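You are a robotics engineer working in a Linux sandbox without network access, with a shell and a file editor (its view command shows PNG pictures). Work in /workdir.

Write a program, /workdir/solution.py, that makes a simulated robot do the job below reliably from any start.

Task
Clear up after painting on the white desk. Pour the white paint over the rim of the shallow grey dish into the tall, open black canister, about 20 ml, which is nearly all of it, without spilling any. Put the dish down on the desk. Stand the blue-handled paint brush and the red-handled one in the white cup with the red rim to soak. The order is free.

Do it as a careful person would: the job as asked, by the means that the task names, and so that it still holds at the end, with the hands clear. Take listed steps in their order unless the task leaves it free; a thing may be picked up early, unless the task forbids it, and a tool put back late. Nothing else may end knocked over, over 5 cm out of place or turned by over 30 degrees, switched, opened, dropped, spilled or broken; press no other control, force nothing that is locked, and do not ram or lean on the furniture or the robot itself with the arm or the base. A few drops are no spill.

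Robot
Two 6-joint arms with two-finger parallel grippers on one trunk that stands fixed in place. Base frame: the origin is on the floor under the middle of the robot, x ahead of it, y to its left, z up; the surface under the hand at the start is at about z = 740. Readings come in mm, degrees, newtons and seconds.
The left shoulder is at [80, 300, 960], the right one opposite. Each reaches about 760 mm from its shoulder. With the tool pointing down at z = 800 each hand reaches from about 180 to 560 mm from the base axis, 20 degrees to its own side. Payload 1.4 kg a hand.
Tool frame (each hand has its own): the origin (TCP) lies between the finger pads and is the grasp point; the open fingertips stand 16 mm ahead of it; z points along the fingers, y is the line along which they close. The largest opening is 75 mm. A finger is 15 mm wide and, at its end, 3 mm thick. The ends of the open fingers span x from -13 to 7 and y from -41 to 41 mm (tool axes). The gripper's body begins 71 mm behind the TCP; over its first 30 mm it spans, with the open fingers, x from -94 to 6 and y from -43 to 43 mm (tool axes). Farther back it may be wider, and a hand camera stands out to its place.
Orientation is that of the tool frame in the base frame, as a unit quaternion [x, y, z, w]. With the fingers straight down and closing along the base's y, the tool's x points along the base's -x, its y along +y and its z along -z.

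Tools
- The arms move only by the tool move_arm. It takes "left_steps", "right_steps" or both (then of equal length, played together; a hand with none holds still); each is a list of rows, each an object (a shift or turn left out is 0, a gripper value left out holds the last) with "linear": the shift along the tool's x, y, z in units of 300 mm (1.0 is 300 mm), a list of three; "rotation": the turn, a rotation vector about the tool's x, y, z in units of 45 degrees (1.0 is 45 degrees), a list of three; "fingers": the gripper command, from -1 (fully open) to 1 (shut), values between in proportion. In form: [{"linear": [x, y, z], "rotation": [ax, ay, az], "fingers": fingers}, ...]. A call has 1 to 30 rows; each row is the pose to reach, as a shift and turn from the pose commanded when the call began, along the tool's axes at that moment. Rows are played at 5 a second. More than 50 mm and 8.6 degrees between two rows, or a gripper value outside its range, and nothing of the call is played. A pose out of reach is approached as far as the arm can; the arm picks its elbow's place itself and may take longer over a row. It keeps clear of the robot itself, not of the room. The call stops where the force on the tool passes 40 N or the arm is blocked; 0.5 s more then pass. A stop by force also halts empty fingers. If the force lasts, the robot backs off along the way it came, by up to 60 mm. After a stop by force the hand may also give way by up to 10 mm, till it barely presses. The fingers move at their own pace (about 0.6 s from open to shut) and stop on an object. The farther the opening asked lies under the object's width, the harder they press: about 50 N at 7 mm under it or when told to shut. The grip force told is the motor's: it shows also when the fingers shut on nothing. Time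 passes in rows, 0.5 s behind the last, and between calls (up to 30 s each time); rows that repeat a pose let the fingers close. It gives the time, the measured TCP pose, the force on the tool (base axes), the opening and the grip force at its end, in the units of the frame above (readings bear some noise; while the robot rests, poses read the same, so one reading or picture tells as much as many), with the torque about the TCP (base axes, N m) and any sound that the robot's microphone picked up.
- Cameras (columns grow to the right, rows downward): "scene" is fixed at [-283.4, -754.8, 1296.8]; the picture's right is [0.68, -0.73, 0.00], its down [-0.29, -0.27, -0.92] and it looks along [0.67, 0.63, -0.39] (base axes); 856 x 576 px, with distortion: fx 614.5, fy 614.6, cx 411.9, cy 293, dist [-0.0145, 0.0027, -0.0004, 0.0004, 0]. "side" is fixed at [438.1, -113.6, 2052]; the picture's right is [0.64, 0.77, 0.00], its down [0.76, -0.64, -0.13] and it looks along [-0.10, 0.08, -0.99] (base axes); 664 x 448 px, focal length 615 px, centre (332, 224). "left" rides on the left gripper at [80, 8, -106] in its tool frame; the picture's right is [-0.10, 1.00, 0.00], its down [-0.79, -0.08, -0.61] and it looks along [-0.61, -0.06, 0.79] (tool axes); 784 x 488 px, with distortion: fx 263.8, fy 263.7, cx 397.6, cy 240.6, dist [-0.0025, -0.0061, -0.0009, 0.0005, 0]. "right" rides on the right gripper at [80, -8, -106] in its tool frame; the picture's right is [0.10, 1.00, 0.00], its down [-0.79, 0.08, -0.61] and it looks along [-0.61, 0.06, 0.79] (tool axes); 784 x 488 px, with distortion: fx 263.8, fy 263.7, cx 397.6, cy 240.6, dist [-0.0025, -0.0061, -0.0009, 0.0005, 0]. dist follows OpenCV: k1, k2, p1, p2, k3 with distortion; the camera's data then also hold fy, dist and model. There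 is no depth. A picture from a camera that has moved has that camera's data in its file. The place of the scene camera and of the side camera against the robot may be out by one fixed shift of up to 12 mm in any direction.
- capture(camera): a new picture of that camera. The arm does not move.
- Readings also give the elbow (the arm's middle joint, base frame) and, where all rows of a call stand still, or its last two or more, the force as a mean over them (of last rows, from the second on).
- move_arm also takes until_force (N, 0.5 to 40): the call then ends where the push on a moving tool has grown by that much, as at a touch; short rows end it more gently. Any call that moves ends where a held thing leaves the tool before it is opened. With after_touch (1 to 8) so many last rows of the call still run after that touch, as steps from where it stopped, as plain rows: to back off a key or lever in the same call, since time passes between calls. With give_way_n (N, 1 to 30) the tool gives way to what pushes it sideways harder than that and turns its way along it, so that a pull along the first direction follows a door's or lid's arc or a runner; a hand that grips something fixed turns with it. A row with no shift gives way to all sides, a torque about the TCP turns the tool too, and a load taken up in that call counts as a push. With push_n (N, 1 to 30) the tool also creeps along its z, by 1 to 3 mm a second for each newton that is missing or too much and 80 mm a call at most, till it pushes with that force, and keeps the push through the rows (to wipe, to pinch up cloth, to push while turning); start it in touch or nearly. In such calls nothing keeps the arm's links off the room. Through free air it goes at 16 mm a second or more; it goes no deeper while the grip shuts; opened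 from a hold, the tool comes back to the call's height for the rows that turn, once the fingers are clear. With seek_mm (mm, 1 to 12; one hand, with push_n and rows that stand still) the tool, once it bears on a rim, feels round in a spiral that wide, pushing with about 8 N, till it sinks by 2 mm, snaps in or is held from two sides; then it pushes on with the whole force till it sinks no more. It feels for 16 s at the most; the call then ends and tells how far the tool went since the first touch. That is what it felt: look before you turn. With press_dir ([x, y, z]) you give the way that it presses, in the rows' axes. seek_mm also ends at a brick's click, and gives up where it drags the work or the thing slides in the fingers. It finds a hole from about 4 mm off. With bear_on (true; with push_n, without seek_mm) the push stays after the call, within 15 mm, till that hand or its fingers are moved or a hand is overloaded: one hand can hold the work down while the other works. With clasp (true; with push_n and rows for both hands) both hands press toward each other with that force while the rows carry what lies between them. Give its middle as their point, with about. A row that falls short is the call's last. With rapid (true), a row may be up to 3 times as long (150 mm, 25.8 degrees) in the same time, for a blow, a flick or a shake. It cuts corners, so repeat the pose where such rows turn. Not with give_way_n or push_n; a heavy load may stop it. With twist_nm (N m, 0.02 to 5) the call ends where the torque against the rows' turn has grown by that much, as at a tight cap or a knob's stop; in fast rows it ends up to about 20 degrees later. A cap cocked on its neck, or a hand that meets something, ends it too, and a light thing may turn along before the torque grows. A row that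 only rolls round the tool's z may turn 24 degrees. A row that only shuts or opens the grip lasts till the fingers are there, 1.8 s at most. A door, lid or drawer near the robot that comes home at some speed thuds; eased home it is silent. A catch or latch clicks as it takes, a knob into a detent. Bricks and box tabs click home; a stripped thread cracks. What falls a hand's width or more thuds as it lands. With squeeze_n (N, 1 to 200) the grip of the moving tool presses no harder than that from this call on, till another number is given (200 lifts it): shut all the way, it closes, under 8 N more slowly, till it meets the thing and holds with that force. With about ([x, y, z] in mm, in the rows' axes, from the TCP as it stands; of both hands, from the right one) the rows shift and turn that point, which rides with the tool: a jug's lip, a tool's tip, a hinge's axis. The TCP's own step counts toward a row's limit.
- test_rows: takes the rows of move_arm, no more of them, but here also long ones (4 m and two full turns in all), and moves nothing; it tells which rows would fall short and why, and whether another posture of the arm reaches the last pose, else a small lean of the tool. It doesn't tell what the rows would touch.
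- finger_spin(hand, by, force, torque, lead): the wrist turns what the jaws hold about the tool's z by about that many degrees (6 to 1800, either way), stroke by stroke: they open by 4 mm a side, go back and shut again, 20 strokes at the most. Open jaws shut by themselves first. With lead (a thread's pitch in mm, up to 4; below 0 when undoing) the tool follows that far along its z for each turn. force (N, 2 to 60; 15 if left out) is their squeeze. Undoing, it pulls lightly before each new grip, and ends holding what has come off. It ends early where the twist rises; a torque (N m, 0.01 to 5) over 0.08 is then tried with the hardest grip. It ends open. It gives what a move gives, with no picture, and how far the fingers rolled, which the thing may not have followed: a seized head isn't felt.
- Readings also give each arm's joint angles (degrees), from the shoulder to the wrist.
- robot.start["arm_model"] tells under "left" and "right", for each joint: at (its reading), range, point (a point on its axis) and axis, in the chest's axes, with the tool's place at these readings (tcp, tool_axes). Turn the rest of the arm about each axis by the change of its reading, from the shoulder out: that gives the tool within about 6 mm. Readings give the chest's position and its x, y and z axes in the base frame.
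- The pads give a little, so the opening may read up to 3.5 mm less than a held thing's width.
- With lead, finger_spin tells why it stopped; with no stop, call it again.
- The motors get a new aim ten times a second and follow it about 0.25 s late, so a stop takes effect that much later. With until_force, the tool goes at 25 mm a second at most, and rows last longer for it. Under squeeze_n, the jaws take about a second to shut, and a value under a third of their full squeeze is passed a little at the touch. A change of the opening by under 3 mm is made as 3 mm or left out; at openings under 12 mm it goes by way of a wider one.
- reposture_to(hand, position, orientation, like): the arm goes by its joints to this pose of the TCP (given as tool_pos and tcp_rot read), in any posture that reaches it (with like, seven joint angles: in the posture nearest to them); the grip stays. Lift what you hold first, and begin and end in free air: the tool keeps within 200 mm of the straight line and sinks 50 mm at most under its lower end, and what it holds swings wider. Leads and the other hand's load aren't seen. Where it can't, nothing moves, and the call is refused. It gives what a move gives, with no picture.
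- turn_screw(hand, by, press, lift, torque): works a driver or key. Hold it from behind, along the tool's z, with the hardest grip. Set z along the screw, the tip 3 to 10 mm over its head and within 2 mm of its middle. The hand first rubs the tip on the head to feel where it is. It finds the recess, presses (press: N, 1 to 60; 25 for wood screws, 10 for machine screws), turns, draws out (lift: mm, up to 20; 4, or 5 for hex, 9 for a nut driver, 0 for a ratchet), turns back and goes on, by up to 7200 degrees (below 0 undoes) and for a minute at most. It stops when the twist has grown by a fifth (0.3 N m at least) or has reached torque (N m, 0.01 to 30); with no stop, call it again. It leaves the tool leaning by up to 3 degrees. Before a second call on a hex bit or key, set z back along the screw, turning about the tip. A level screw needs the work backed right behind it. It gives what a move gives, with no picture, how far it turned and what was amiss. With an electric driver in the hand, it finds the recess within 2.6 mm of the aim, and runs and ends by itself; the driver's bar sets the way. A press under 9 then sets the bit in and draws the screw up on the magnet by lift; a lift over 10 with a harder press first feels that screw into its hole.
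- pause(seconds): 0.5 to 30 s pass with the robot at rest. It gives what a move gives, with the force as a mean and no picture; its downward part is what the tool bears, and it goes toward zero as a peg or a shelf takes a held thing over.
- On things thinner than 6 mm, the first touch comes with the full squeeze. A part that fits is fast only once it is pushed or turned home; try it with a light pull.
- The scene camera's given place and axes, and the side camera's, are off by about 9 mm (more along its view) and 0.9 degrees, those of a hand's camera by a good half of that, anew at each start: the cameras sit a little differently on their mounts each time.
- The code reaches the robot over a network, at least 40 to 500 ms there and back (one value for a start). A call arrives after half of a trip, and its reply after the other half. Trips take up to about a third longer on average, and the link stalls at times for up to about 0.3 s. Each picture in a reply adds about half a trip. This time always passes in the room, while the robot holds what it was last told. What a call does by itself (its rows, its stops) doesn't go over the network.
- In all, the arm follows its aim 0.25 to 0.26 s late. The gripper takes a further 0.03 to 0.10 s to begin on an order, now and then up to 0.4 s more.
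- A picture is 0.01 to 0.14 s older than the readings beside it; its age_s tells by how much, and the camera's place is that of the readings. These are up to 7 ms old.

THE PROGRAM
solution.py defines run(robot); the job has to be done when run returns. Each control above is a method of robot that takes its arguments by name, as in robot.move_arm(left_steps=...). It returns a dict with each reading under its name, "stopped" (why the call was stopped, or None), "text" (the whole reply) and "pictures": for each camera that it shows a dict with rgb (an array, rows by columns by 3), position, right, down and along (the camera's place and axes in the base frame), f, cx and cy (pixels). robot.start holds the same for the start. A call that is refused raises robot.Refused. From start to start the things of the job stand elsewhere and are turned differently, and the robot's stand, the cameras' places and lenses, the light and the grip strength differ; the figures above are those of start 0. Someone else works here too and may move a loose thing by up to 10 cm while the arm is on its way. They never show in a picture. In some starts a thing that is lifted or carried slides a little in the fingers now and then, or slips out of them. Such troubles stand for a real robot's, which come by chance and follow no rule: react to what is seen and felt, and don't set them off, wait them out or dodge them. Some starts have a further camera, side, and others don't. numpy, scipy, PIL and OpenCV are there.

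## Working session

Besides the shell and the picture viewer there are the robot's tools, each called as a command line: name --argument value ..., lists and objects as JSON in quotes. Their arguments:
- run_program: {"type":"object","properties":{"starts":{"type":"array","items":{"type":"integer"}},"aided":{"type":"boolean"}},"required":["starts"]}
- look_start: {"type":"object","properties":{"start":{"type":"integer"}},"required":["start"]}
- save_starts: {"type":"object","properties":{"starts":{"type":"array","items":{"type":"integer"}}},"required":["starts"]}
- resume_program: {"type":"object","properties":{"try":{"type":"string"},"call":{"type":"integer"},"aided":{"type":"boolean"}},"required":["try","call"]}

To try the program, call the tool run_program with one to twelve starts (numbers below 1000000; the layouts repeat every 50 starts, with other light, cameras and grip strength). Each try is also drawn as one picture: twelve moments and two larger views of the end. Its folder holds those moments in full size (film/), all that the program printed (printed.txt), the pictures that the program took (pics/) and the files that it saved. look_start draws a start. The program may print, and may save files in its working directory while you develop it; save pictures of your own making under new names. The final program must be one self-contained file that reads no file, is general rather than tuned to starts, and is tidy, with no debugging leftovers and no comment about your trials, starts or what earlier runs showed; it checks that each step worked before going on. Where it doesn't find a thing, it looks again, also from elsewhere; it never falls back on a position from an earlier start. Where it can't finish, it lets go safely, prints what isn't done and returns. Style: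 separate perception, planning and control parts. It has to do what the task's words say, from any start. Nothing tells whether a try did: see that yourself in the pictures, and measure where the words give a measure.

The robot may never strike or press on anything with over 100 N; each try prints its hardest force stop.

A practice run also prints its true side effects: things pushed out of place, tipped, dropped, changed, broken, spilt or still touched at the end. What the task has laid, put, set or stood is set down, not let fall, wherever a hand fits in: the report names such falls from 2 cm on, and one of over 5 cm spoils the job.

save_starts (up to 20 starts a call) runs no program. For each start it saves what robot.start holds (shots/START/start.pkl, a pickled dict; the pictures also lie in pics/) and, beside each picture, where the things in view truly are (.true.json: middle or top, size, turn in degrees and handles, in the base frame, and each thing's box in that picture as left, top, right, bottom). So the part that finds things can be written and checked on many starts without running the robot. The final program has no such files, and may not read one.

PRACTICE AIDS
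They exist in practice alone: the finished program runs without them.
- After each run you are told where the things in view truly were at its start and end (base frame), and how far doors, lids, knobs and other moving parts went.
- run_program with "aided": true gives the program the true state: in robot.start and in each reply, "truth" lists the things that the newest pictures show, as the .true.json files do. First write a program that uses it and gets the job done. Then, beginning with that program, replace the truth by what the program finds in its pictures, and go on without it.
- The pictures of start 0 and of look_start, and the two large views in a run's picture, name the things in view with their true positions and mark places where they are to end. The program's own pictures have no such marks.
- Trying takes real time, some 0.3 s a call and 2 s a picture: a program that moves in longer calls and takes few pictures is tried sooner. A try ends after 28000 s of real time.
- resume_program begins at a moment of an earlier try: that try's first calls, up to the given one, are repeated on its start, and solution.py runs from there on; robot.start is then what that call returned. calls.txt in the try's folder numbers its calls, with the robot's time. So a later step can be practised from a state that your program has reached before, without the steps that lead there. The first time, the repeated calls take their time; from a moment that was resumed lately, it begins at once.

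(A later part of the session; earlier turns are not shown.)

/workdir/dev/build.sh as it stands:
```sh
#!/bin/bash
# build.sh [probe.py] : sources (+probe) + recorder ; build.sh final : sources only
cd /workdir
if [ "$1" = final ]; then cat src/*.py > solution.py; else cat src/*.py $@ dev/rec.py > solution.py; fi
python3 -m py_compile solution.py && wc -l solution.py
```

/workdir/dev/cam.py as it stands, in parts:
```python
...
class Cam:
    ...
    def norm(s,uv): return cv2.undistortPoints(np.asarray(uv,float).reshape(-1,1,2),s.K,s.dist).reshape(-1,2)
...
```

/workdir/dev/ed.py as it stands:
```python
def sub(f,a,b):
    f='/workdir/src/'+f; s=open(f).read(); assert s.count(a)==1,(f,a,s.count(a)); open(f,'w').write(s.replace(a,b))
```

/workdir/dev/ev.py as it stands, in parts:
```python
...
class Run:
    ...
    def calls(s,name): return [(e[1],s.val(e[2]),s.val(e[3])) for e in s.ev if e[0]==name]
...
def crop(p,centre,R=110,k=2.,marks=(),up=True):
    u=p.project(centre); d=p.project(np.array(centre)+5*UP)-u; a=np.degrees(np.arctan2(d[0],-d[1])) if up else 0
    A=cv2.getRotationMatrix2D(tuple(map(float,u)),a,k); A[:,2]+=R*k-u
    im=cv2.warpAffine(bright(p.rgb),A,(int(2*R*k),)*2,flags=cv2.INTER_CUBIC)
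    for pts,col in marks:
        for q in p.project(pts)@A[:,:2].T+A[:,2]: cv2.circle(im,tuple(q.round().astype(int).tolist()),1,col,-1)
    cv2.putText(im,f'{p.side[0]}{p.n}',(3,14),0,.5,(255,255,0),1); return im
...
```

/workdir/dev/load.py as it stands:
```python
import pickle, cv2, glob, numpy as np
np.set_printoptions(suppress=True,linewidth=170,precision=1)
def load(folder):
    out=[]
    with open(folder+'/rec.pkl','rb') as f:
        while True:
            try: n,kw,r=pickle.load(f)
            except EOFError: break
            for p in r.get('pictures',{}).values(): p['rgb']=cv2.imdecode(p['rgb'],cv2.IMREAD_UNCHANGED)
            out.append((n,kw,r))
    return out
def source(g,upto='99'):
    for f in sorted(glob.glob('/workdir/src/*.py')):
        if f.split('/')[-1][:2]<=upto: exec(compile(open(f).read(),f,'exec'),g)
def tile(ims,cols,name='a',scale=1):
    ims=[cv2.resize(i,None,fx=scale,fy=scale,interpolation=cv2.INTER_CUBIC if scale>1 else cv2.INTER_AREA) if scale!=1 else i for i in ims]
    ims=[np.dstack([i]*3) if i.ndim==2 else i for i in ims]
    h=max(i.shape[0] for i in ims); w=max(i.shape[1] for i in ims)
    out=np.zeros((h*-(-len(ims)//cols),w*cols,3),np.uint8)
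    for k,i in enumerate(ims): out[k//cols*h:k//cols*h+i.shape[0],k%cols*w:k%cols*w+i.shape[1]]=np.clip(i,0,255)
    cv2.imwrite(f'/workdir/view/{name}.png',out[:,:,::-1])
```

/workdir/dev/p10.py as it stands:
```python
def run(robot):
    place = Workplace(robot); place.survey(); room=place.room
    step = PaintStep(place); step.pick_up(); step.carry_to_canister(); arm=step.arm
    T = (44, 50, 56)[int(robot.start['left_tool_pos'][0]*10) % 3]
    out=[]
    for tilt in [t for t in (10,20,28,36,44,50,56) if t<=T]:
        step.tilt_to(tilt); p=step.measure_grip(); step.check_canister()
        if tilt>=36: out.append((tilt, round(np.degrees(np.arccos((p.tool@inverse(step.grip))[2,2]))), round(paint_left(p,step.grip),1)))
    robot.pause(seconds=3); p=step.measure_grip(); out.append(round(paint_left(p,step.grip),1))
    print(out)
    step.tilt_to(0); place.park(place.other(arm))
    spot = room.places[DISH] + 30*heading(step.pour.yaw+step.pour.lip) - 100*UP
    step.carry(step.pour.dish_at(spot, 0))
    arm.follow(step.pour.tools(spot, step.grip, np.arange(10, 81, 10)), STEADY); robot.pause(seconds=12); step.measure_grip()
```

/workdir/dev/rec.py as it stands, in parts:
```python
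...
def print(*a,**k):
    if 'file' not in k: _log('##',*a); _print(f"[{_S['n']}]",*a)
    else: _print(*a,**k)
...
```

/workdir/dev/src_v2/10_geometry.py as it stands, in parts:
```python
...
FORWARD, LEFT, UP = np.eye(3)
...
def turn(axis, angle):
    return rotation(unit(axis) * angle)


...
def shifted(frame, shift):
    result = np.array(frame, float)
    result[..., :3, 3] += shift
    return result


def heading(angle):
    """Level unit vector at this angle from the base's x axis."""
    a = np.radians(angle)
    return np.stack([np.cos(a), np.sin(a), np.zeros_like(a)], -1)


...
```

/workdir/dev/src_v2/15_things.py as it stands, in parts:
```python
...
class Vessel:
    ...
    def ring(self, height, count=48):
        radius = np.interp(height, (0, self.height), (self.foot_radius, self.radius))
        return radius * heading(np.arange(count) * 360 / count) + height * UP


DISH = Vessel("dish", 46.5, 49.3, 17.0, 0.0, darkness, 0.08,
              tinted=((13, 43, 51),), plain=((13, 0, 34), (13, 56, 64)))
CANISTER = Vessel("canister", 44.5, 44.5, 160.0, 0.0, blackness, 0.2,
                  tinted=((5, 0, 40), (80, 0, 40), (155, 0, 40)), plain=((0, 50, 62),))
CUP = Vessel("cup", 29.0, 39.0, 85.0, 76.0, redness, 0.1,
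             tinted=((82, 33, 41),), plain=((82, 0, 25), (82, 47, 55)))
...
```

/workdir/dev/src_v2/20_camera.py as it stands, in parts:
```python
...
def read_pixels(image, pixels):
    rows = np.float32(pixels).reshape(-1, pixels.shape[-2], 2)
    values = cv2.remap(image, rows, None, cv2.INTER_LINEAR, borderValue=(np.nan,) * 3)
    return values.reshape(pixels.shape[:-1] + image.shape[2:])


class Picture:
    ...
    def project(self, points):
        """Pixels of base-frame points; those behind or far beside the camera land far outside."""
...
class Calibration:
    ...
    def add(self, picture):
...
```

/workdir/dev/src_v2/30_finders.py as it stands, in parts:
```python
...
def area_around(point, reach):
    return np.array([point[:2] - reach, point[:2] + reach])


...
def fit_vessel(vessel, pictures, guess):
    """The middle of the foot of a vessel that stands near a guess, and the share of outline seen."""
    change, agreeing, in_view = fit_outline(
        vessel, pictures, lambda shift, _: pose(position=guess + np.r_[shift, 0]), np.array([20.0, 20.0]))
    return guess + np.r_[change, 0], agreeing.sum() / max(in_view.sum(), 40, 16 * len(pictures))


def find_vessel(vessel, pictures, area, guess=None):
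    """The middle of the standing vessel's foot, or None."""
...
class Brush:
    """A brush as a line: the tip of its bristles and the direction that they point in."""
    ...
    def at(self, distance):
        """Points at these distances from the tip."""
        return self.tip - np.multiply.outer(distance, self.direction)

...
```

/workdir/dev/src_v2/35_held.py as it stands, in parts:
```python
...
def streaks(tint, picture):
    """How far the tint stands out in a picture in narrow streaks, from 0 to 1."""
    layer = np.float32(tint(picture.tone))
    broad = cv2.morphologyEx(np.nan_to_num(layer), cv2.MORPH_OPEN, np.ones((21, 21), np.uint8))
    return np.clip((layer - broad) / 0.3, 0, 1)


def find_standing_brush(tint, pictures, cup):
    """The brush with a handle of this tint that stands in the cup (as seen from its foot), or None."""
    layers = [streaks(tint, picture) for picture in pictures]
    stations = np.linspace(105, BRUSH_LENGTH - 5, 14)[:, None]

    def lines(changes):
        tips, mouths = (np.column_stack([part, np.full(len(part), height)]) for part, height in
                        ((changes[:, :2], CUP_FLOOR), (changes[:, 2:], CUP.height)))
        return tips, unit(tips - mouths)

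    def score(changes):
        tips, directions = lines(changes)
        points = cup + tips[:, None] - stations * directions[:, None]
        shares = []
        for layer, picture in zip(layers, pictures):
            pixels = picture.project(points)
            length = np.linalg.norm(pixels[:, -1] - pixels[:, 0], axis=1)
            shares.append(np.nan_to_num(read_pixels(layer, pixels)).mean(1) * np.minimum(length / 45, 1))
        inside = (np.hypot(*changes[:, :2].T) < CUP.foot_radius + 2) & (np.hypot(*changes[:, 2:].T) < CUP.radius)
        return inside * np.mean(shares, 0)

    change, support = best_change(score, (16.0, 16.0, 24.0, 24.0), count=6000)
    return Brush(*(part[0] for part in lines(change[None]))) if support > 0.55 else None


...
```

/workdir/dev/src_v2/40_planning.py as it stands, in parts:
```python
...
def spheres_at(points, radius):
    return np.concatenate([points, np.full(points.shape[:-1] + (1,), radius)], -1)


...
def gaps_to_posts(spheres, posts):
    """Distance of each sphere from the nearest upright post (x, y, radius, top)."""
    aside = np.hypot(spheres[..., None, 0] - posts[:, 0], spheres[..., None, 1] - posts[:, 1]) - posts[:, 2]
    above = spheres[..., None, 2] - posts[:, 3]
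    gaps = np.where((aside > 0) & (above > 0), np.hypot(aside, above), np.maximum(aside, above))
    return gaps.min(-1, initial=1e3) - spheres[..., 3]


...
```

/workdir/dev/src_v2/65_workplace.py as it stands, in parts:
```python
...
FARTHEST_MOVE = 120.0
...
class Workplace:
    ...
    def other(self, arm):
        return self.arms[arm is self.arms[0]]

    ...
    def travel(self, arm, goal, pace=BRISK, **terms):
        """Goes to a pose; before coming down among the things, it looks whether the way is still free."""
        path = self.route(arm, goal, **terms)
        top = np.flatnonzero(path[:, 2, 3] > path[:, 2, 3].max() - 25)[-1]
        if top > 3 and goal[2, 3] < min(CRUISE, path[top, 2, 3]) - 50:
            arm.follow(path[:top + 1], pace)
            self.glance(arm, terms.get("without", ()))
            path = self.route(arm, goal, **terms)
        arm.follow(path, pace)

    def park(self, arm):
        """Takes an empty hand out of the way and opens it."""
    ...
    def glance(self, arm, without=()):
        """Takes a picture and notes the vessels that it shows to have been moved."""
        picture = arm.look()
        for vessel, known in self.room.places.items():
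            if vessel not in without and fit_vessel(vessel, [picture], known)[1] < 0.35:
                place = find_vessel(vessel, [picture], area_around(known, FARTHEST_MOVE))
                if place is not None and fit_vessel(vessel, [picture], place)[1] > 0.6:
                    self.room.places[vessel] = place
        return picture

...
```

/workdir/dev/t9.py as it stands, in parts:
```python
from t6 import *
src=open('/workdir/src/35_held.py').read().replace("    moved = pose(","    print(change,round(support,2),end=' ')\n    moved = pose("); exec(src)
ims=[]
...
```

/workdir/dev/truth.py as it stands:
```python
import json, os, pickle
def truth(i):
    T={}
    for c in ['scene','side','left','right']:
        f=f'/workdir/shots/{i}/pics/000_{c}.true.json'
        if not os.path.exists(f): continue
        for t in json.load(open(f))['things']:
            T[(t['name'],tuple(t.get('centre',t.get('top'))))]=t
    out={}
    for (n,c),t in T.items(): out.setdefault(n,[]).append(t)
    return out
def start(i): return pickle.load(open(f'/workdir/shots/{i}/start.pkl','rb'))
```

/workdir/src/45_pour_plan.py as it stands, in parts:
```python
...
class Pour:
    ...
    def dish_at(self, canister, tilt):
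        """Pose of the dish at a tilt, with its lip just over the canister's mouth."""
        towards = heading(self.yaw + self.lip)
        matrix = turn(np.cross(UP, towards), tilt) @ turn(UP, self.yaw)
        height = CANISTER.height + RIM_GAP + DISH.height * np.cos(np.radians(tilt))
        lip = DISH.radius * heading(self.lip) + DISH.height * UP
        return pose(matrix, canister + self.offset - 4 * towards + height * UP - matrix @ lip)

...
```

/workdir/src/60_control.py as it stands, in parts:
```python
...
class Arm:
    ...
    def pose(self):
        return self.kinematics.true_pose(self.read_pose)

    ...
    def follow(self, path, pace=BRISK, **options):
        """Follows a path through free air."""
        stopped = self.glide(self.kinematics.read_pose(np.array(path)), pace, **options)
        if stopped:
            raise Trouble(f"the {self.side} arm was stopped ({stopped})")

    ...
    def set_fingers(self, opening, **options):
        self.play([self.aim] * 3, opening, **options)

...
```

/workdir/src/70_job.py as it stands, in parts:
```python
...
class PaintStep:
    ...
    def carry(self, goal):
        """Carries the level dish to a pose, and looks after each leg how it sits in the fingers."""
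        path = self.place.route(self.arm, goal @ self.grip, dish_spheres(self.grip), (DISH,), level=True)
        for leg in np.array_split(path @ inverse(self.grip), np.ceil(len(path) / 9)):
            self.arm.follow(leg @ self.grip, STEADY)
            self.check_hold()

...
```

```bash
cd /workdir/dev; sed -n 1,96p ../src/30_finders.py; cat > v10.py <<'E'
from ev import *
rng=np.random.default_rng(0)
for f in sorted(glob.glob('/workdir/runs/02[12]*')):
    r=Run(f.split('/')[-1]); V={c[1][0]:c[2] for c in r.calls('find_vessel')[:4]}; errs={h:[c[1][1] for c in r.calls('find_vessel')[:1]] for h in 'lr'}
    pics=r.calls('find_vessel')[0][1][1]; out=[]
    for p in (pics[0],pics[8]):
        for v in (CANISTER,CUP,DISH):
            known=V[v]+80*heading(rng.uniform(0,360)); s0=fit_vessel(v,[p],known)[1]
            q=find_vessel(v,[p],area_around(known,120.)); 
            out.append(f'{s0:.2f}>'+('--' if q is None else f'{np.linalg.norm(q-V[v]):.0f}/{fit_vessel(v,[p],q)[1]:.2f}').ljust(7))
        out.append('|')
    print(f[-2:],*out)
E
python3 v10.py
```

```text
# ======================================================================================
# Perception: finding the things in calibrated pictures
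# ======================================================================================

def area_around(point, reach):
    return np.array([point[:2] - reach, point[:2] + reach])


def mean_of_seen(layers, least=1):
    """Mean over the first axis that skips NaN; NaN where fewer than `least` layers have a value."""
    count = np.isfinite(layers).sum(0)
    return np.where(count >= least, np.nansum(layers, 0) / np.maximum(count, 1), np.nan)


def mean_under(values, kernel):
    """Mean under a sliding kernel; NaN where most of it lies on what isn't seen."""
    seen, total = (cv2.filter2D(np.float32(layer), -1, np.float32(kernel), borderType=cv2.BORDER_CONSTANT)
                   for layer in (np.isfinite(values), np.nan_to_num(values)))
    return np.where(seen > 0.45 * kernel.sum(), total / np.maximum(seen, 1e-3), np.nan)


def peaks(score, count, spacing):
    """Indices of the highest local maxima that lie above zero."""
    score = np.nan_to_num(score)
    found = np.argwhere((score == ndimage.maximum_filter(score, spacing)) & (score > 0))
    return [tuple(index) for index in found[np.argsort(-score[tuple(found.T)])[:count]]]


def vessel_likeness(vessel, picture, area, step):
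    radii = step * np.hypot(*np.ogrid[-24:25, -24:25])
    levels = {height: vessel.tint(picture.sample(level_grid(area, step, DESK + height)))
              for height, _, _ in vessel.tinted + vessel.plain}
    tinted, plain = ([mean_under(levels[height], (radii >= inner) & (radii < outer))
                      for height, inner, outer in zones] for zones in (vessel.tinted, vessel.plain))
    return np.min(tinted, 0) - np.max(plain, 0)


def silhouette(vessel, frame, eye, count=64):
    """Evenly spread points (vessel frame) on the outline of its tinted wall, seen from `eye`."""
    points = np.vstack([vessel.ring(vessel.band), vessel.ring(vessel.height)])
    rays = points - transform(inverse(frame), eye)
    axes = Rotation.align_vectors([rays.mean(0)], [UP])[0].as_matrix()
    flat = (rays @ axes)[:, :2] / np.maximum(rays @ axes[:, 2:], 1.0)
    hull = cv2.convexHull(np.float32(1000 * flat), returnPoints=False).ravel()
    loop = points[np.r_[hull, hull[0]]]
    run = np.r_[0, np.cumsum(np.linalg.norm(np.diff(loop, axis=0), axis=1))]
    stations = np.linspace(0, run[-1], count, endpoint=False)
    return np.column_stack([np.interp(stations, run, loop[:, k]) for k in range(3)])


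def outline_edges(vessel, frame, picture, reach):
    """Looks across the expected outline for the step in tint.

    Gives the outline points that show one, their edge pixels and normals, and the number of
    outline points in view.
    """
    points = silhouette(vessel, frame, picture.eye)
    pixels = picture.project(transform(frame, points))
    tangents = np.roll(pixels, -1, 0) - np.roll(pixels, 1, 0)
    normals = unit(tangents[:, ::-1] * (1, -1))
    offsets = np.arange(-reach - 1.0, reach + 1.1, 0.5)
    across = vessel.tint(read_pixels(picture.tone, pixels[:, None] + offsets[:, None] * normals[:, None]))
    steps, offsets = across[:, :-4] - across[:, 4:], offsets[2:-2]
    seen = np.isfinite(steps[:, len(offsets) // 2]) & (np.abs(tangents).max(1) < 300)
    steps = np.nan_to_num(steps)
    best = (steps * np.exp(-0.5 * (offsets / reach) ** 2)).argmax(1)
    weights = np.maximum(steps, 1e-6) ** 2 * (np.abs(offsets - offsets[best, None]) < 1.1)
    edges = pixels + normals * (weights @ offsets / weights.sum(1))[:, None]
    sharp = seen & (steps[np.arange(len(best)), best] > vessel.contrast)
    return points[sharp], edges[sharp], normals[sharp], seen.sum()


def fit_outline(vessel, pictures, place, spread, reaches=(8, 5, 3)):
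    """Moves a vessel till its outline lies on the pictures' edges.

    `place(change, picture)` is its pose after a change that is expected within `spread`. Gives
    the change and, for each picture, how many outline points agree and how many are in view.
    """
    def misses(change):
        return [dot(picture.project(transform(place(change, picture), points)) - edges, normals)
                for picture, (points, edges, normals, _) in zip(pictures, found)]

    change = np.zeros(len(spread))
    for reach in reaches:
        found = [outline_edges(vessel, place(change, picture), picture, reach) for picture in pictures]
        change = least_squares(lambda trial: np.concatenate(misses(trial) + [trial / spread]), change,
                               loss="cauchy", f_scale=reach / 4, max_nfev=8).x
    return (change, np.array([(np.abs(miss) < 1.6).sum() for miss in misses(change)]),
            np.array([entry[3] for entry in found]))


def fit_vessel(vessel, pictures, guess):
    """The middle of the foot of a vessel that stands near a guess, and the share of outline seen."""
    change, agreeing, in_view = fit_outline(
        vessel, pictures, lambda shift, _: pose(position=guess + np.r_[shift, 0]), np.array([20.0, 20.0]))
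    return guess + np.r_[change, 0], agreeing.sum() / max(in_view.sum(), 40, 16 * len(pictures))
12 0.02>3/0.82  0.00>2/0.90  0.17>2/0.84  | 0.09>2/0.86  0.14>3/0.89  0.12>2/0.81  |
40 0.00>5/0.78  0.00>--      0.12>3/0.72  | 0.06>4/0.81  0.00>4/0.67  0.14>3/0.80  |
49 0.00>--      0.00>1/0.60  0.14>1/0.86  | 0.32>3/0.88  0.00>--      0.14>2/0.88  |
72 0.02>3/0.75  0.14>5/0.53  0.17>3/0.64  | 0.62>2/0.84  0.00>--      0.09>2/0.73  |
19 0.02>3/1.00  0.17>5/1.00  0.11>3/0.84  | 0.16>2/0.62  0.16>3/0.77  0.11>2/0.70  |
20 0.09>--      0.14>1/0.88  0.12>1/0.86  | 0.11>1/0.86  0.12>3/0.94  0.05>2/0.80  |
21 0.32>1/0.84  0.00>--      0.20>2/0.94  | 0.14>1/0.91  0.21>3/0.78  0.09>1/0.83  |
23 0.00>3/0.88  0.17>3/0.70  0.09>2/0.73  | 0.11>3/0.84  0.08>4/0.78  0.11>4/0.78  |
24 0.09>5/0.91  0.02>6/0.83  0.09>2/0.67  | 0.19>1/0.81  0.12>5/0.91  0.17>2/0.73  |
25 0.21>--      0.08>2/0.89  0.11>2/0.81  | 0.03>2/0.83  0.13>3/0.72  0.19>2/0.70  |
26 0.19>4/0.82  0.11>6/0.78  0.16>4/0.83  | 0.05>0/0.80  0.08>3/1.00  0.11>1/0.75  |
27 0.11>3/1.00  0.11>5/1.00  0.15>5/0.83  | 0.09>3/0.66  0.14>2/0.81  0.17>2/0.70  |
28 0.16>--      0.03>2/0.74  0.16>1/0.84  | 0.06>1/0.88  0.16>3/0.92  0.19>3/0.78  |
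29 0.80>2/0.98  0.00>--      0.14>2/0.88  | 0.09>1/0.66  0.17>2/0.73  0.14>3/0.86  |
30 0.08>1/0.94  0.04>--      0.06>2/0.69  | 0.19>2/0.75  0.05>4/0.83  0.11>4/0.78  |
31 0.28>2/0.83  0.20>1/1.00  0.23>1/0.81  | 0.11>1/0.78  0.10>2/0.81  0.25>1/0.83  |
```

```bash
cd /workdir/dev; python3 - <<'E'
from ed import sub
sub('65_workplace.py','''            if vessel not in without and fit_vessel(vessel, [picture], known)[1] < 0.35:
                place = find_vessel(vessel, [picture], area_around(known, FARTHEST_MOVE))
''','''            place, support = fit_vessel(vessel, [picture], known)
            if vessel not in without and (support < 0.35 or np.linalg.norm(place - known) > 15):
                place = find_vessel(vessel, [picture], area_around(known, FARTHEST_MOVE), known)
''')
sub('65_workplace.py','''            self.glance(arm, terms.get("without", ()))
''','''            for looker in (self.other(arm), arm):
                self.glance(looker, terms.get("without", ()))
''')
E
cat > mkinj.py <<'E'
# mkinj.py start:scenario ... -> p11.py  (belief-shift / own-release tests of the recovery code)
import sys; sys.path.insert(0,'/workdir/dev')
from truth import start
M={tuple(start(int(a.split(':')[0]))['left_tool_pos']):a.split(':')[1] for a in sys.argv[1:]}
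open('/workdir/dev/p11.py','w').write('\n\nSCEN='+repr(M)+'''
_rng=np.random.default_rng(5); _fired=set(); _sc=['']
def _once(k):
    if k in _sc[0] and k not in _fired: _fired.add(k); return True
def _fake(room,v):
    for _ in range(200):
        p=room.places[v]+_rng.uniform(60,95)*heading(_rng.uniform(0,360))
        if all(np.hypot(*(p-q)[:2])>v.radius+w.radius+25 for w,q in room.places.items() if w is not v) and gaps_to_posts(spheres_at(p,v.radius),room.clutter)>10 and p[0]<680: break
    print('belief',v.name,(p-room.places[v]).round()); room.places[v]=p
def _after(cls,name,f):
    o=getattr(cls,name)
    def g(s,*a,**k):
        r=o(s,*a,**k); f(s); return r
    setattr(cls,name,g)
def _s(s):
    if _once('A'): _fake(s.room,DISH)
    if _once('C'): _fake(s.room,CANISTER)
    if _once('E'): b=s.room.lying['blue brush']; s.room.lying['blue brush']=Brush(b.tip+(-50,60,0),turn(UP,15)@b.direction)
_after(Workplace,'survey',_s)
_after(PaintStep,'pick_up',lambda s: _once('B') and _fake(s.room,CANISTER))
def _g(s):
    if _once('G'): _fake(s.room,CANISTER); s.place.park(s.place.other(s.arm)) if False else None; s.carry(s.pour.dish_at(s.room.places[CANISTER],0))
_after(PaintStep,'carry_to_canister',_g)
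def _drop(s): s.arm.set_fingers(20); s.arm.set_fingers(0)
def _b(s):
    if _once('D') or (s.room.standing and _once('F')): _fake(s.room,CUP)
    if _once('H'): _drop(s)
    if s.room.standing and _once('I'):
        s.arm.follow([shifted(pose(turn(UP,-35)@turn(LEFT,-25)@s.arm.pose[:3,:3],s.arm.pose[:3,3]),(-20,70,70))]); _drop(s)
_after(BrushStep,'pick_up',_b)
_run0=run
def run(robot):
    _sc[0]=SCEN[tuple(robot.start['left_tool_pos'])]; print(_sc[0]); _run0(robot)
''')
E
python3 mkinj.py 32:AD 34:BE 35:CF 36:GH 37:BI 38:AF; cd ..; dev/build.sh dev/p11.py
```

```text
1935 solution.py
```

run_program --starts '[32,34,35,36,37,38]'

```text
start 32: the program ran to its end; ended at 372 s after 190 calls; force stops 0; side effects: none; picture: runs/023_start32/film.png
truly, at the start (base frame, mm): mixing dish middle [501.0, 32.0, 748.0], turned 14.0 degrees; canister middle [608.0, 240.0, 820.0], turned 94.0 degrees; white hobby desk top [510.0, 0.0, 740.0], turned -180.0 degrees; paint brush middle [451.0, -219.0, 743.0], turned 180.0 degrees; rinsing cup middle [622.0, 88.0, 783.0], turned 82.0 degrees; paint brush middle [531.0, -239.0, 743.0], turned -180.0 degrees; canister lid middle [430.0, 270.0, 751.0], turned -180.0 degrees; paper sheet middle [450.0, 458.0, 862.0], its own corners [[631.0, 475.0, 862.0], [374.0, 623.0, 861.0], [269.0, 441.0, 859.0], [526.0, 294.0, 851.0]], 100% lying open; shoe box lid middle [504.0, 474.0, 861.0], turned to -0.0 degrees (shut 0.0, open 125.0); shoe box middle [504.0, 474.0, 799.0], turned -180.0 degrees; bag clip middle [587.0, -390.0, 749.0], turned 165.0 degrees; bag clip jaw middle [585.0, -402.0, 749.0], turned to -0.0 degrees (shut 0.0, open 32.0); soda bottle middle [545.0, -515.0, 852.0], turned -165.0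 degrees; lid middle [545.0, -515.0, 959.0], turned -165.0 degrees; glue cap middle [656.0, -150.0, 928.0], turned -162.0 degrees; paper note middle [664.0, -337.0, 741.0], its own corners [[707.0, -292.0, 740.0], [608.0, -309.0, 740.0], [621.0, -383.0, 740.0], [720.0, -365.0, 740.0]], 100% lying open
truly, at the end (base frame, mm): mixing dish middle [505.0, 30.0, 748.0], turned 24.0 degrees; canister middle [608.0, 240.0, 820.0], turned 94.0 degrees; white hobby desk top [510.0, 0.0, 740.0], turned -180.0 degrees; paint brush middle [625.0, 113.0, 817.0], turned 134.0 degrees; rinsing cup middle [622.0, 88.0, 783.0], turned 82.0 degrees; paint brush middle [643.0, 105.0, 820.0], turned 102.0 degrees; paper sheet middle [450.0, 458.0, 862.0], its own corners [[631.0, 475.0, 862.0], [374.0, 623.0, 861.0], [269.0, 441.0, 859.0], [526.0, 294.0, 851.0]], 100% lying open; shoe box lid middle [504.0, 474.0, 861.0], turned to -0.0 degrees (shut 0.0, open 125.0); lid middle [545.0, -515.0, 959.0], turned -165.0 degrees; canister lid middle [430.0, 270.0, 751.0], turned -180.0 degrees; shoe box middle [504.0, 474.0, 799.0], turned -180.0 degrees; soda bottle middle [545.0, -515.0, 852.0], turned -165.0 degrees; bag clip middle [587.0, -390.0, 749.0], turned 165.0 degrees; bag clip jaw middle [585.0, -402.0, 749.0], turned to -0.0 degrees (shut 0.0, open 32.0); glue cap middle [656.0, -150.0, 928.0], turned -162.0 degrees; glue bottle middle [656.0, -150.0, 826.0], turned -162.0 degrees
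truly, parts that move: shoe box lid turns from 0 (shut) to 125 (open) degrees: -0 at the start, -0 to -0 on the way, -0 at the end; bag clip jaw turns from 0 (shut) to 32 (open) degrees: -0 at the start, -0 to -0 on the way, -0 at the end; printer nozzle heat knob turns from 0 (shut) to 280 (open) degrees: 0 at the start, 0 to 0 on the way, 0 at the end
[0] AD
[36] belief dish [ 31. -82.   0.]
[42] attempt failed: Trouble("the dish isn't where it was")
[133] belief cup [-46.  41.   0.]
calls 190 t 372.1 cpu 34

start 34: the program ran to its end; ended at 342 s after 193 calls; force stops 0; side effects: none; picture: runs/023_start34/film.png
truly, at the start (base frame, mm): mixing dish middle [543.0, -27.0, 748.0], turned 88.0 degrees; canister middle [662.0, 157.0, 820.0], turned -26.0 degrees; white hobby desk top [560.0, 0.0, 740.0], turned -180.0 degrees; paint brush middle [501.0, -219.0, 743.0], turned 180.0 degrees; rinsing cup middle [663.0, -45.0, 783.0], turned -152.0 degrees; paint brush middle [581.0, -239.0, 743.0], turned -180.0 degrees; canister lid middle [480.0, 270.0, 751.0], turned -180.0 degrees; paper sheet middle [500.0, 458.0, 862.0], its own corners [[681.0, 475.0, 862.0], [424.0, 623.0, 861.0], [319.0, 441.0, 859.0], [576.0, 294.0, 851.0]], 100% lying open; shoe box lid middle [554.0, 474.0, 861.0], turned to -0.0 degrees (shut 0.0, open 125.0); shoe box middle [554.0, 474.0, 799.0], turned -180.0 degrees; bag clip middle [637.0, -390.0, 749.0], turned 165.0 degrees; bag clip jaw middle [635.0, -402.0, 749.0], turned to -0.0 degrees (shut 0.0, open 32.0); soda bottle middle [595.0, -515.0, 852.0], turned -165.0 degrees; lid middle [595.0, -515.0, 959.0], turned -165.0 degrees; glue cap middle [706.0, -150.0, 928.0], turned -162.0 degrees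; paper note middle [714.0, -337.0, 741.0], its own corners [[757.0, -292.0, 740.0], [658.0, -309.0, 740.0], [671.0, -383.0, 740.0], [770.0, -365.0, 740.0]], 100% lying open
truly, at the end (base frame, mm): mixing dish middle [543.0, -31.0, 748.0], turned 83.0 degrees; canister middle [662.0, 157.0, 820.0], turned -26.0 degrees; white hobby desk top [560.0, 0.0, 740.0], turned -180.0 degrees; paint brush middle [686.0, -33.0, 818.0], turned 157.0 degrees; rinsing cup middle [663.0, -45.0, 783.0], turned -152.0 degrees; paint brush middle [686.0, -56.0, 818.0], turned -166.0 degrees; paper sheet middle [500.0, 458.0, 862.0], its own corners [[681.0, 475.0, 862.0], [424.0, 623.0, 861.0], [319.0, 441.0, 859.0], [576.0, 294.0, 851.0]], 100% lying open; shoe box lid middle [554.0, 474.0, 861.0], turned to -0.0 degrees (shut 0.0, open 125.0); canister lid middle [480.0, 270.0, 751.0], turned -180.0 degrees; lid middle [595.0, -515.0, 959.0], turned -165.0 degrees; shoe box middle [554.0, 474.0, 799.0], turned -180.0 degrees; soda bottle middle [595.0, -515.0, 852.0], turned -165.0 degrees; bag clip jaw middle [635.0, -402.0, 749.0], turned to -0.0 degrees (shut 0.0, open 32.0); bag clip middle [637.0, -390.0, 749.0], turned 165.0 degrees; glue cap middle [706.0, -150.0, 928.0], turned -162.0 degrees
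truly, parts that move: shoe box lid turns from 0 (shut) to 125 (open) degrees: -0 at the start, -0 to -0 on the way, -0 at the end; bag clip jaw turns from 0 (shut) to 32 (open) degrees: -0 at the start, -0 to -0 on the way, -0 at the end; printer power switch turns from 0 (shut) to 44 (open) degrees: -0 at the start, -0 to -0 on the way, -0 at the end
[0] BE
[51] belief canister [-17.  76.   0.]
[114] attempt failed: Trouble("the blue brush isn't where it was")
calls 193 t 342.4 cpu 31

start 35: the program ran to its end; ended at 416 s after 207 calls; force stops 0; side effects: none; picture: runs/023_start35/film.png
truly, at the start (base frame, mm): mixing dish middle [522.0, 44.0, 748.0], turned -143.0 degrees; canister middle [605.0, 197.0, 820.0], turned -163.0 degrees; white hobby desk top [510.0, 50.0, 740.0], turned -180.0 degrees; paint brush middle [451.0, -169.0, 743.0], turned 180.0 degrees; rinsing cup middle [660.0, 82.0, 783.0], turned -87.0 degrees; paint brush middle [531.0, -189.0, 743.0], turned -180.0 degrees; canister lid middle [430.0, 320.0, 751.0], turned -180.0 degrees; paper sheet middle [450.0, 508.0, 862.0], its own corners [[631.0, 525.0, 862.0], [374.0, 673.0, 861.0], [269.0, 491.0, 859.0], [526.0, 344.0, 851.0]], 100% lying open; soda bottle middle [545.0, -465.0, 852.0], turned -165.0 degrees; lid middle [545.0, -465.0, 959.0], turned -165.0 degrees; bag clip jaw middle [585.0, -352.0, 749.0], turned to -0.0 degrees (shut 0.0, open 32.0); bag clip middle [587.0, -340.0, 749.0], turned 165.0 degrees; shoe box lid middle [504.0, 524.0, 861.0], turned to -0.0 degrees (shut 0.0, open 125.0); shoe box middle [504.0, 524.0, 799.0], turned -180.0 degrees; paper note middle [664.0, -287.0, 741.0], its own corners [[707.0, -242.0, 740.0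], [608.0, -259.0, 740.0], [621.0, -333.0, 740.0], [720.0, -315.0, 740.0]], 100% lying open; model tower middle [670.0, -400.0, 759.0], turned -180.0 degrees
truly, at the end (base frame, mm): mixing dish middle [523.0, 45.0, 748.0], turned -108.0 degrees; canister middle [605.0, 197.0, 820.0], turned -163.0 degrees; white hobby desk top [510.0, 50.0, 740.0], turned -180.0 degrees; paint brush middle [671.0, 60.0, 817.0], turned 173.0 degrees; rinsing cup middle [660.0, 82.0, 783.0], turned -87.0 degrees; paint brush middle [660.0, 107.0, 817.0], turned 149.0 degrees; lid middle [545.0, -465.0, 959.0], turned -165.0 degrees; paper sheet middle [450.0, 508.0, 862.0], its own corners [[631.0, 525.0, 862.0], [374.0, 673.0, 861.0], [269.0, 491.0, 859.0], [526.0, 344.0, 851.0]], 100% lying open; canister lid middle [430.0, 320.0, 751.0], turned -180.0 degrees; shoe box lid middle [504.0, 524.0, 861.0], turned to -0.0 degrees (shut 0.0, open 125.0); soda bottle middle [545.0, -465.0, 852.0], turned -165.0 degrees; shoe box middle [504.0, 524.0, 799.0], turned -180.0 degrees; bag clip jaw middle [585.0, -352.0, 749.0], turned to -0.0 degrees (shut 0.0, open 32.0); bag clip middle [587.0, -340.0, 749.0], turned 165.0 degrees; glue cap middle [656.0, -100.0, 928.0], turned -162.0 degrees; printer nozzle heat knob middle [628.0, -535.0, 791.0], turned to 0.0 degrees (shut 0.0, open 280.0)
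truly, parts that move: bag clip jaw turns from 0 (shut) to 32 (open) degrees: -0 at the start, -0 to -0 on the way, -0 at the end; shoe box lid turns from 0 (shut) to 125 (open) degrees: -0 at the start, -0 to -0 on the way, -0 at the end; printer nozzle heat knob turns from 0 (shut) to 280 (open) degrees: 0 at the start, 0 to 0 on the way, 0 at the end; printer power switch turns from 0 (shut) to 44 (open) degrees: -0 at the start, -0 to -0 on the way, -0 at the end
[0] CF
[36] belief canister [-17.  76.   0.]
[161] belief cup [-21. -62.   0.]
calls 207 t 415.9 cpu 34

start 36: the program ran to its end; ended at 461 s after 280 calls; force stops 0; side effects: none; picture: runs/023_start36/film.png
truly, at the start (base frame, mm): mixing dish middle [436.0, 84.0, 748.0], turned -123.0 degrees; canister middle [636.0, 213.0, 820.0], turned -56.0 degrees; white hobby desk top [510.0, 50.0, 740.0], turned -180.0 degrees; paint brush middle [451.0, -169.0, 743.0], turned 180.0 degrees; rinsing cup middle [575.0, 92.0, 783.0], turned -96.0 degrees; paint brush middle [531.0, -189.0, 743.0], turned -180.0 degrees; canister lid middle [430.0, 320.0, 751.0], turned -180.0 degrees; paper sheet middle [450.0, 508.0, 862.0], its own corners [[631.0, 525.0, 862.0], [374.0, 673.0, 861.0], [269.0, 491.0, 859.0], [526.0, 344.0, 851.0]], 100% lying open; soda bottle middle [545.0, -465.0, 852.0], turned -165.0 degrees; lid middle [545.0, -465.0, 959.0], turned -165.0 degrees; bag clip middle [587.0, -340.0, 749.0], turned 165.0 degrees; bag clip jaw middle [585.0, -352.0, 749.0], turned to -0.0 degrees (shut 0.0, open 32.0); shoe box lid middle [504.0, 524.0, 861.0], turned to -0.0 degrees (shut 0.0, open 125.0); shoe box middle [504.0, 524.0, 799.0], turned -180.0 degrees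; paper note middle [664.0, -287.0, 741.0], its own corners [[707.0, -242.0, 740.0], [608.0, -259.0, 740.0], [621.0, -333.0, 740.0], [720.0, -315.0, 740.0]], 100% lying open; model tower middle [670.0, -400.0, 759.0], turned -180.0 degrees
truly, at the end (base frame, mm): mixing dish middle [438.0, 77.0, 748.0], turned -127.0 degrees; canister middle [636.0, 213.0, 820.0], turned -56.0 degrees; white hobby desk top [510.0, 50.0, 740.0], turned -180.0 degrees; paint brush middle [595.0, 107.0, 817.0], turned 158.0 degrees; rinsing cup middle [575.0, 92.0, 783.0], turned -96.0 degrees; paint brush middle [599.0, 100.0, 818.0], turned 139.0 degrees; lid middle [545.0, -465.0, 959.0], turned -165.0 degrees; paper sheet middle [450.0, 508.0, 862.0], its own corners [[631.0, 525.0, 862.0], [374.0, 673.0, 861.0], [269.0, 491.0, 859.0], [526.0, 344.0, 851.0]], 100% lying open; canister lid middle [430.0, 320.0, 751.0], turned -180.0 degrees; shoe box lid middle [504.0, 524.0, 861.0], turned to -0.0 degrees (shut 0.0, open 125.0); soda bottle middle [545.0, -465.0, 852.0], turned -165.0 degrees; shoe box middle [504.0, 524.0, 799.0], turned -180.0 degrees; bag clip jaw middle [585.0, -352.0, 749.0], turned to -0.0 degrees (shut 0.0, open 32.0); bag clip middle [587.0, -340.0, 749.0], turned 165.0 degrees; glue cap middle [656.0, -100.0, 928.0], turned -162.0 degrees; printer nozzle heat knob middle [628.0, -535.0, 791.0], turned to 0.0 degrees (shut 0.0, open 280.0)
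truly, parts that move: bag clip jaw turns from 0 (shut) to 32 (open) degrees: -0 at the start, -0 to -0 on the way, -0 at the end; shoe box lid turns from 0 (shut) to 125 (open) degrees: -0 at the start, -0 to -0 on the way, -0 at the end; printer nozzle heat knob turns from 0 (shut) to 280 (open) degrees: 0 at the start, 0 to 0 on the way, 0 at the end; printer power switch turns from 0 (shut) to 44 (open) degrees: -0 at the start, -0 to -0 on the way, -0 at the end
[0] GH
[64] belief canister [-17.  76.   0.]
[70] attempt failed: Trouble("the canister isn't where it was")
[189] attempt failed: Trouble("the blue brush isn't held as it should be")
calls 280 t 460.9 cpu 43

start 37: the program ran to its end; ended at 353 s after 180 calls; force stops 0; side effects: none; picture: runs/023_start37/film.png
truly, at the start (base frame, mm): mixing dish middle [515.0, 23.0, 748.0], turned 91.0 degrees; canister middle [604.0, 156.0, 820.0], turned 136.0 degrees; white hobby desk top [510.0, 0.0, 740.0], turned -180.0 degrees; paint brush middle [451.0, -219.0, 743.0], turned 180.0 degrees; rinsing cup middle [634.0, -5.0, 783.0], turned -150.0 degrees; paint brush middle [531.0, -239.0, 743.0], turned -180.0 degrees; canister lid middle [430.0, 270.0, 751.0], turned -180.0 degrees; paper sheet middle [450.0, 458.0, 862.0], its own corners [[631.0, 475.0, 862.0], [374.0, 623.0, 861.0], [269.0, 441.0, 859.0], [526.0, 294.0, 851.0]], 100% lying open; shoe box lid middle [504.0, 474.0, 861.0], turned to -0.0 degrees (shut 0.0, open 125.0); shoe box middle [504.0, 474.0, 799.0], turned -180.0 degrees; bag clip middle [587.0, -390.0, 749.0], turned 165.0 degrees; bag clip jaw middle [585.0, -402.0, 749.0], turned to -0.0 degrees (shut 0.0, open 32.0); soda bottle middle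 [545.0, -515.0, 852.0], turned -165.0 degrees; lid middle [545.0, -515.0, 959.0], turned -165.0 degrees; glue cap middle [656.0, -150.0, 928.0], turned -162.0 degrees; paper note middle [664.0, -337.0, 741.0], its own corners [[707.0, -292.0, 740.0], [608.0, -309.0, 740.0], [621.0, -383.0, 740.0], [720.0, -365.0, 740.0]], 100% lying open
truly, at the end (base frame, mm): mixing dish middle [519.0, 23.0, 748.0], turned 102.0 degrees; canister middle [604.0, 156.0, 820.0], turned 136.0 degrees; white hobby desk top [510.0, 0.0, 740.0], turned -180.0 degrees; paint brush middle [656.0, 5.0, 817.0], turned -144.0 degrees; rinsing cup middle [634.0, -5.0, 783.0], turned -150.0 degrees; paint brush middle [484.0, -167.0, 744.0], turned 150.0 degrees; paper sheet middle [450.0, 458.0, 862.0], its own corners [[631.0, 475.0, 862.0], [374.0, 623.0, 861.0], [269.0, 441.0, 859.0], [526.0, 294.0, 851.0]], 100% lying open; shoe box lid middle [504.0, 474.0, 861.0], turned to -0.0 degrees (shut 0.0, open 125.0); lid middle [545.0, -515.0, 959.0], turned -165.0 degrees; canister lid middle [430.0, 270.0, 751.0], turned -180.0 degrees; shoe box middle [504.0, 474.0, 799.0], turned -180.0 degrees; soda bottle middle [545.0, -515.0, 852.0], turned -165.0 degrees; bag clip middle [587.0, -390.0, 749.0], turned 165.0 degrees; bag clip jaw middle [585.0, -402.0, 749.0], turned to -0.0 degrees (shut 0.0, open 32.0); glue cap middle [656.0, -150.0, 928.0], turned -162.0 degrees; glue bottle middle [656.0, -150.0, 826.0], turned -162.0 degrees
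truly, parts that move: shoe box lid turns from 0 (shut) to 125 (open) degrees: -0 at the start, -0 to -0 on the way, -0 at the end; bag clip jaw turns from 0 (shut) to 32 (open) degrees: -0 at the start, -0 to -0 on the way, -0 at the end; printer nozzle heat knob turns from 0 (shut) to 280 (open) degrees: 0 at the start, 0 to 0 on the way, 0 at the end; printer power switch turns from 0 (shut) to 44 (open) degrees: -0 at the start, -0 to -0 on the way, -0 at the end
[0] BI
[55] belief canister [-17.  76.   0.]
[175] attempt failed: Trouble("the red brush isn't held as it should be")
calls 180 t 352.5 cpu 30

start 38: the program ran to its end; ended at 317 s after 188 calls; force stops 0; side effects: none; picture: runs/023_start38/film.png
truly, at the start (base frame, mm): mixing dish middle [525.0, 60.0, 748.0], turned 177.0 degrees; canister middle [680.0, 286.0, 820.0], turned 173.0 degrees; white hobby desk top [560.0, 50.0, 740.0], turned -180.0 degrees; paint brush middle [501.0, -169.0, 743.0], turned 180.0 degrees; rinsing cup middle [656.0, 94.0, 783.0], turned 165.0 degrees; paint brush middle [581.0, -189.0, 743.0], turned -180.0 degrees; canister lid middle [480.0, 320.0, 751.0], turned -180.0 degrees; paper sheet middle [500.0, 508.0, 862.0], its own corners [[681.0, 525.0, 862.0], [424.0, 673.0, 861.0], [319.0, 491.0, 859.0], [576.0, 344.0, 851.0]], 100% lying open; soda bottle middle [595.0, -465.0, 852.0], turned -165.0 degrees; lid middle [595.0, -465.0, 959.0], turned -165.0 degrees; shoe box lid middle [554.0, 524.0, 861.0], turned to -0.0 degrees (shut 0.0, open 125.0); bag clip jaw middle [635.0, -352.0, 749.0], turned to -0.0 degrees (shut 0.0, open 32.0); bag clip middle [637.0, -340.0, 749.0], turned 165.0 degrees; shoe box middle [554.0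, 524.0, 799.0], turned -180.0 degrees; paper note middle [714.0, -287.0, 741.0], its own corners [[757.0, -242.0, 740.0], [658.0, -259.0, 740.0], [671.0, -333.0, 740.0], [770.0, -315.0, 740.0]], 100% lying open; model tower middle [720.0, -400.0, 759.0], turned -180.0 degrees
truly, at the end (base frame, mm): mixing dish middle [526.0, 55.0, 748.0], turned 171.0 degrees; canister middle [680.0, 286.0, 820.0], turned 173.0 degrees; white hobby desk top [560.0, 50.0, 740.0], turned -180.0 degrees; paint brush middle [672.0, 112.0, 817.0], turned 17.0 degrees; rinsing cup middle [656.0, 94.0, 783.0], turned 165.0 degrees; paint brush middle [677.0, 107.0, 817.0], turned 168.0 degrees; paper sheet middle [500.0, 508.0, 862.0], its own corners [[681.0, 525.0, 862.0], [424.0, 673.0, 861.0], [319.0, 491.0, 859.0], [576.0, 344.0, 851.0]], 100% lying open; lid middle [595.0, -465.0, 959.0], turned -165.0 degrees; canister lid middle [480.0, 320.0, 751.0], turned -180.0 degrees; shoe box lid middle [554.0, 524.0, 861.0], turned to -0.0 degrees (shut 0.0, open 125.0); soda bottle middle [595.0, -465.0, 852.0], turned -165.0 degrees; shoe box middle [554.0, 524.0, 799.0], turned -180.0 degrees; bag clip jaw middle [635.0, -352.0, 749.0], turned to -0.0 degrees (shut 0.0, open 32.0); bag clip middle [637.0, -340.0, 749.0], turned 165.0 degrees; glue cap middle [706.0, -100.0, 928.0], turned -162.0 degrees; pliers middle [599.0, -602.0, 746.0], turned 170.0 degrees
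truly, parts that move: shoe box lid turns from 0 (shut) to 125 (open) degrees: -0 at the start, -0 to -0 on the way, -0 at the end; bag clip jaw turns from 0 (shut) to 32 (open) degrees: -0 at the start, -0 to -0 on the way, -0 at the end; printer nozzle heat knob turns from 0 (shut) to 280 (open) degrees: 0 at the start, 0 to 0 on the way, 0 at the end
[0] AF
[36] belief dish [ 31. -82.   0.]
[42] attempt failed: Trouble("the dish isn't where it was")
[164] belief cup [-17.  76.   0.]
calls 188 t 316.5 cpu 31
```

```bash
cd /workdir/dev; tail -9 ../runs/023_start37/log.txt | cut -c1-160; cat > v11.py <<'E'
from ev import *
r=Run(sys.argv[1]); ims=[]
for n,a,b in r.calls('find_standing_brush')[-int(sys.argv[2]):]:
    for p in a[1]:
        marks=[] if b is None else [(a[2]+b.at(np.linspace(105,173,8)),(0,255,0))]
        ims.append(crop(p,a[2]+90*UP,R=100,k=1.6,marks=marks))
tile(ims,4)
E
rm -f ../view/*.png; python3 v11.py 023_start37 3
```

```text
[173 336s] find_vessel cup [P173] -> [633.2   0.3 740. ] 
[173 336s] find_held_brush redness [[P169,T([653.3 -17.9 974.1] [-21. 105.  25.])],[P171,T([653.3 -17.9 974.1] [-21. 105.  25.])],[P173,T([653.3 -17.9 974.1] [-
[175 339s] find_vessel cup [P175] -> [632.8  -3.9 740. ] 
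[175 339s] find_held_brush redness [[P169,T([653.3 -17.9 974.1] [-21. 105.  25.])],[P171,T([653.3 -17.9 974.1] [-21. 105.  25.])],[P173,T([653.3 -17.9 974.1] [-
[175 339s] ## attempt failed: Trouble("the red brush isn't held as it should be")
[176 341s] fingers right 20.0 -> 19.9 0.1 at [654.1 -18.1 975. ] lead [ 1.6  0.3 -4.3]
[177 341s] find_vessel cup [P177] -> [632.8  -3.9 740. ] 
[177 341s] find_standing_brush redness [P177] -> B([30.7  3.   6. ] [ 62. -17. -77.]) 
[180 352s] fingers right 75.0 -> 75.0 0.1 at [ 351.4 -339.7 1019.2] lead [-1.4 -0.3  0.8]
```

View /workdir/view/a.png

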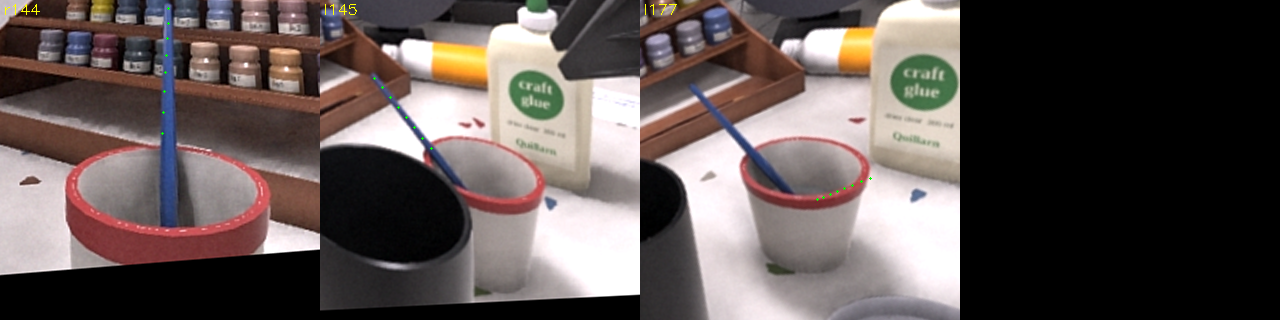

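```bash
cd /workdir/dev; python3 - <<'E'
from ed import sub
sub('35_held.py','''def find_standing_brush(tint, pictures, cup):
    """The brush with a handle of this tint that stands in the cup (as seen from its foot), or None."""
    layers = [streaks(tint, picture) for picture in pictures]
''','''def streaks_beside_rim(tint, picture, cup):
    """The streaks of a picture, with NaN on the cup's red rim."""
    mask = np.zeros(picture.rgb.shape[:2], np.uint8)
    rings = [np.int32(picture.project(cup + CUP.ring(height) * (share, share, 1)))
             for height in np.linspace(CUP.band, CUP.height, 5) for share in (0.92, 1.0)]
    cv2.polylines(mask, rings, True, 1, 5)
    return np.where(mask, np.float32(np.nan), streaks(tint, picture))


def find_standing_brush(tint, pictures, cup):
    """The brush with a handle of this tint that two pictures show in the cup (as seen from its foot), or None."""
    layers = [streaks_beside_rim(tint, picture, cup) for picture in pictures]
''')
sub('35_held.py','''            shares.append(np.nan_to_num(read_pixels(layer, pixels)).mean(1) * np.minimum(length / 45, 1))
''','''            marks = read_pixels(layer, pixels)
            shares.append(np.nansum(marks, 1) / np.maximum(np.isfinite(marks).sum(1), 10) * np.minimum(length / 45, 1))
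''')
E
cat > v12.py <<'E'
from ev import *
bc=best_change; last=[0]
def best_change(*a,**k):
    r=bc(*a,**k); last[0]=r[1]; return r
find_standing_brush.__globals__['best_change']=best_change
for f in sorted(sum([glob.glob('/workdir/runs/'+p+'*') for p in sys.argv[1:]],[])):
    r=Run(f.split('/')[-1]); out=[]; C=r.calls('find_standing_brush'); 
    for k,(n,a,b) in enumerate(C):
        find_standing_brush(*a); out.append(f'{a[0].__name__[0]}{len(a[1])}:{last[0]:.2f}')
        if k==0: find_standing_brush(redness,a[1],a[2]); out.append(f'(R-:{last[0]:.2f})')
    print(f[-2:],*out)
E
(python3 v12.py 022 > /tmp/a.txt &  python3 v12.py 021 023 > /tmp/b.txt; wait); cat /tmp/a.txt /tmp/b.txt
```

```text
19 b2:0.93 (R-:0.28) b2:1.00 r2:1.00
20 b2:0.98 (R-:0.27) b2:1.00 r2:0.68
21 b2:0.85 (R-:0.41) r2:1.00 b2:0.89
23 b2:0.88 (R-:0.26) b2:1.00 r2:1.00
24 b2:0.96 (R-:0.25) r2:1.00 b2:1.00
25 b2:0.88 (R-:0.36) r2:0.79 b2:0.88
26 b2:0.97 (R-:0.32) r2:1.00 b2:0.53 b2:0.53 b2:1.00
27 b2:1.00 (R-:0.26) b2:1.00 r2:0.99
28 b2:1.00 (R-:0.30) r2:1.00 b2:1.00
29 b2:1.00 (R-:0.23) r2:1.00 b2:0.71
30 b2:0.87 (R-:0.27) r2:0.78 b2:0.89
31 b2:1.00 (R-:0.28) r2:0.94 b2:1.00
12 b2:1.00 (R-:0.21) b2:1.00 r2:1.00
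40 b2:0.93 (R-:0.29) b2:0.96 r2:0.92
49 b2:1.00 (R-:0.28) b2:0.67 r2:0.97
72 b2:0.99 (R-:0.18) r2:0.94 b2:0.97
32 b2:0.87 (R-:0.29) b2:0.98 r2:1.00
34 b2:0.91 (R-:0.22) b2:0.86 r2:0.94
35 b2:1.00 (R-:0.30) b2:0.98 r2:0.51 r2:0.56
36 b1:0.21 (R-:0.21) b2:0.17 b2:0.12 b2:0.12 b2:0.87 r2:0.98 b2:0.92
37 b2:1.00 (R-:0.31) r1:0.30
38 b2:0.99 (R-:0.29) r2:0.48 b2:1.00 r2:0.65
```

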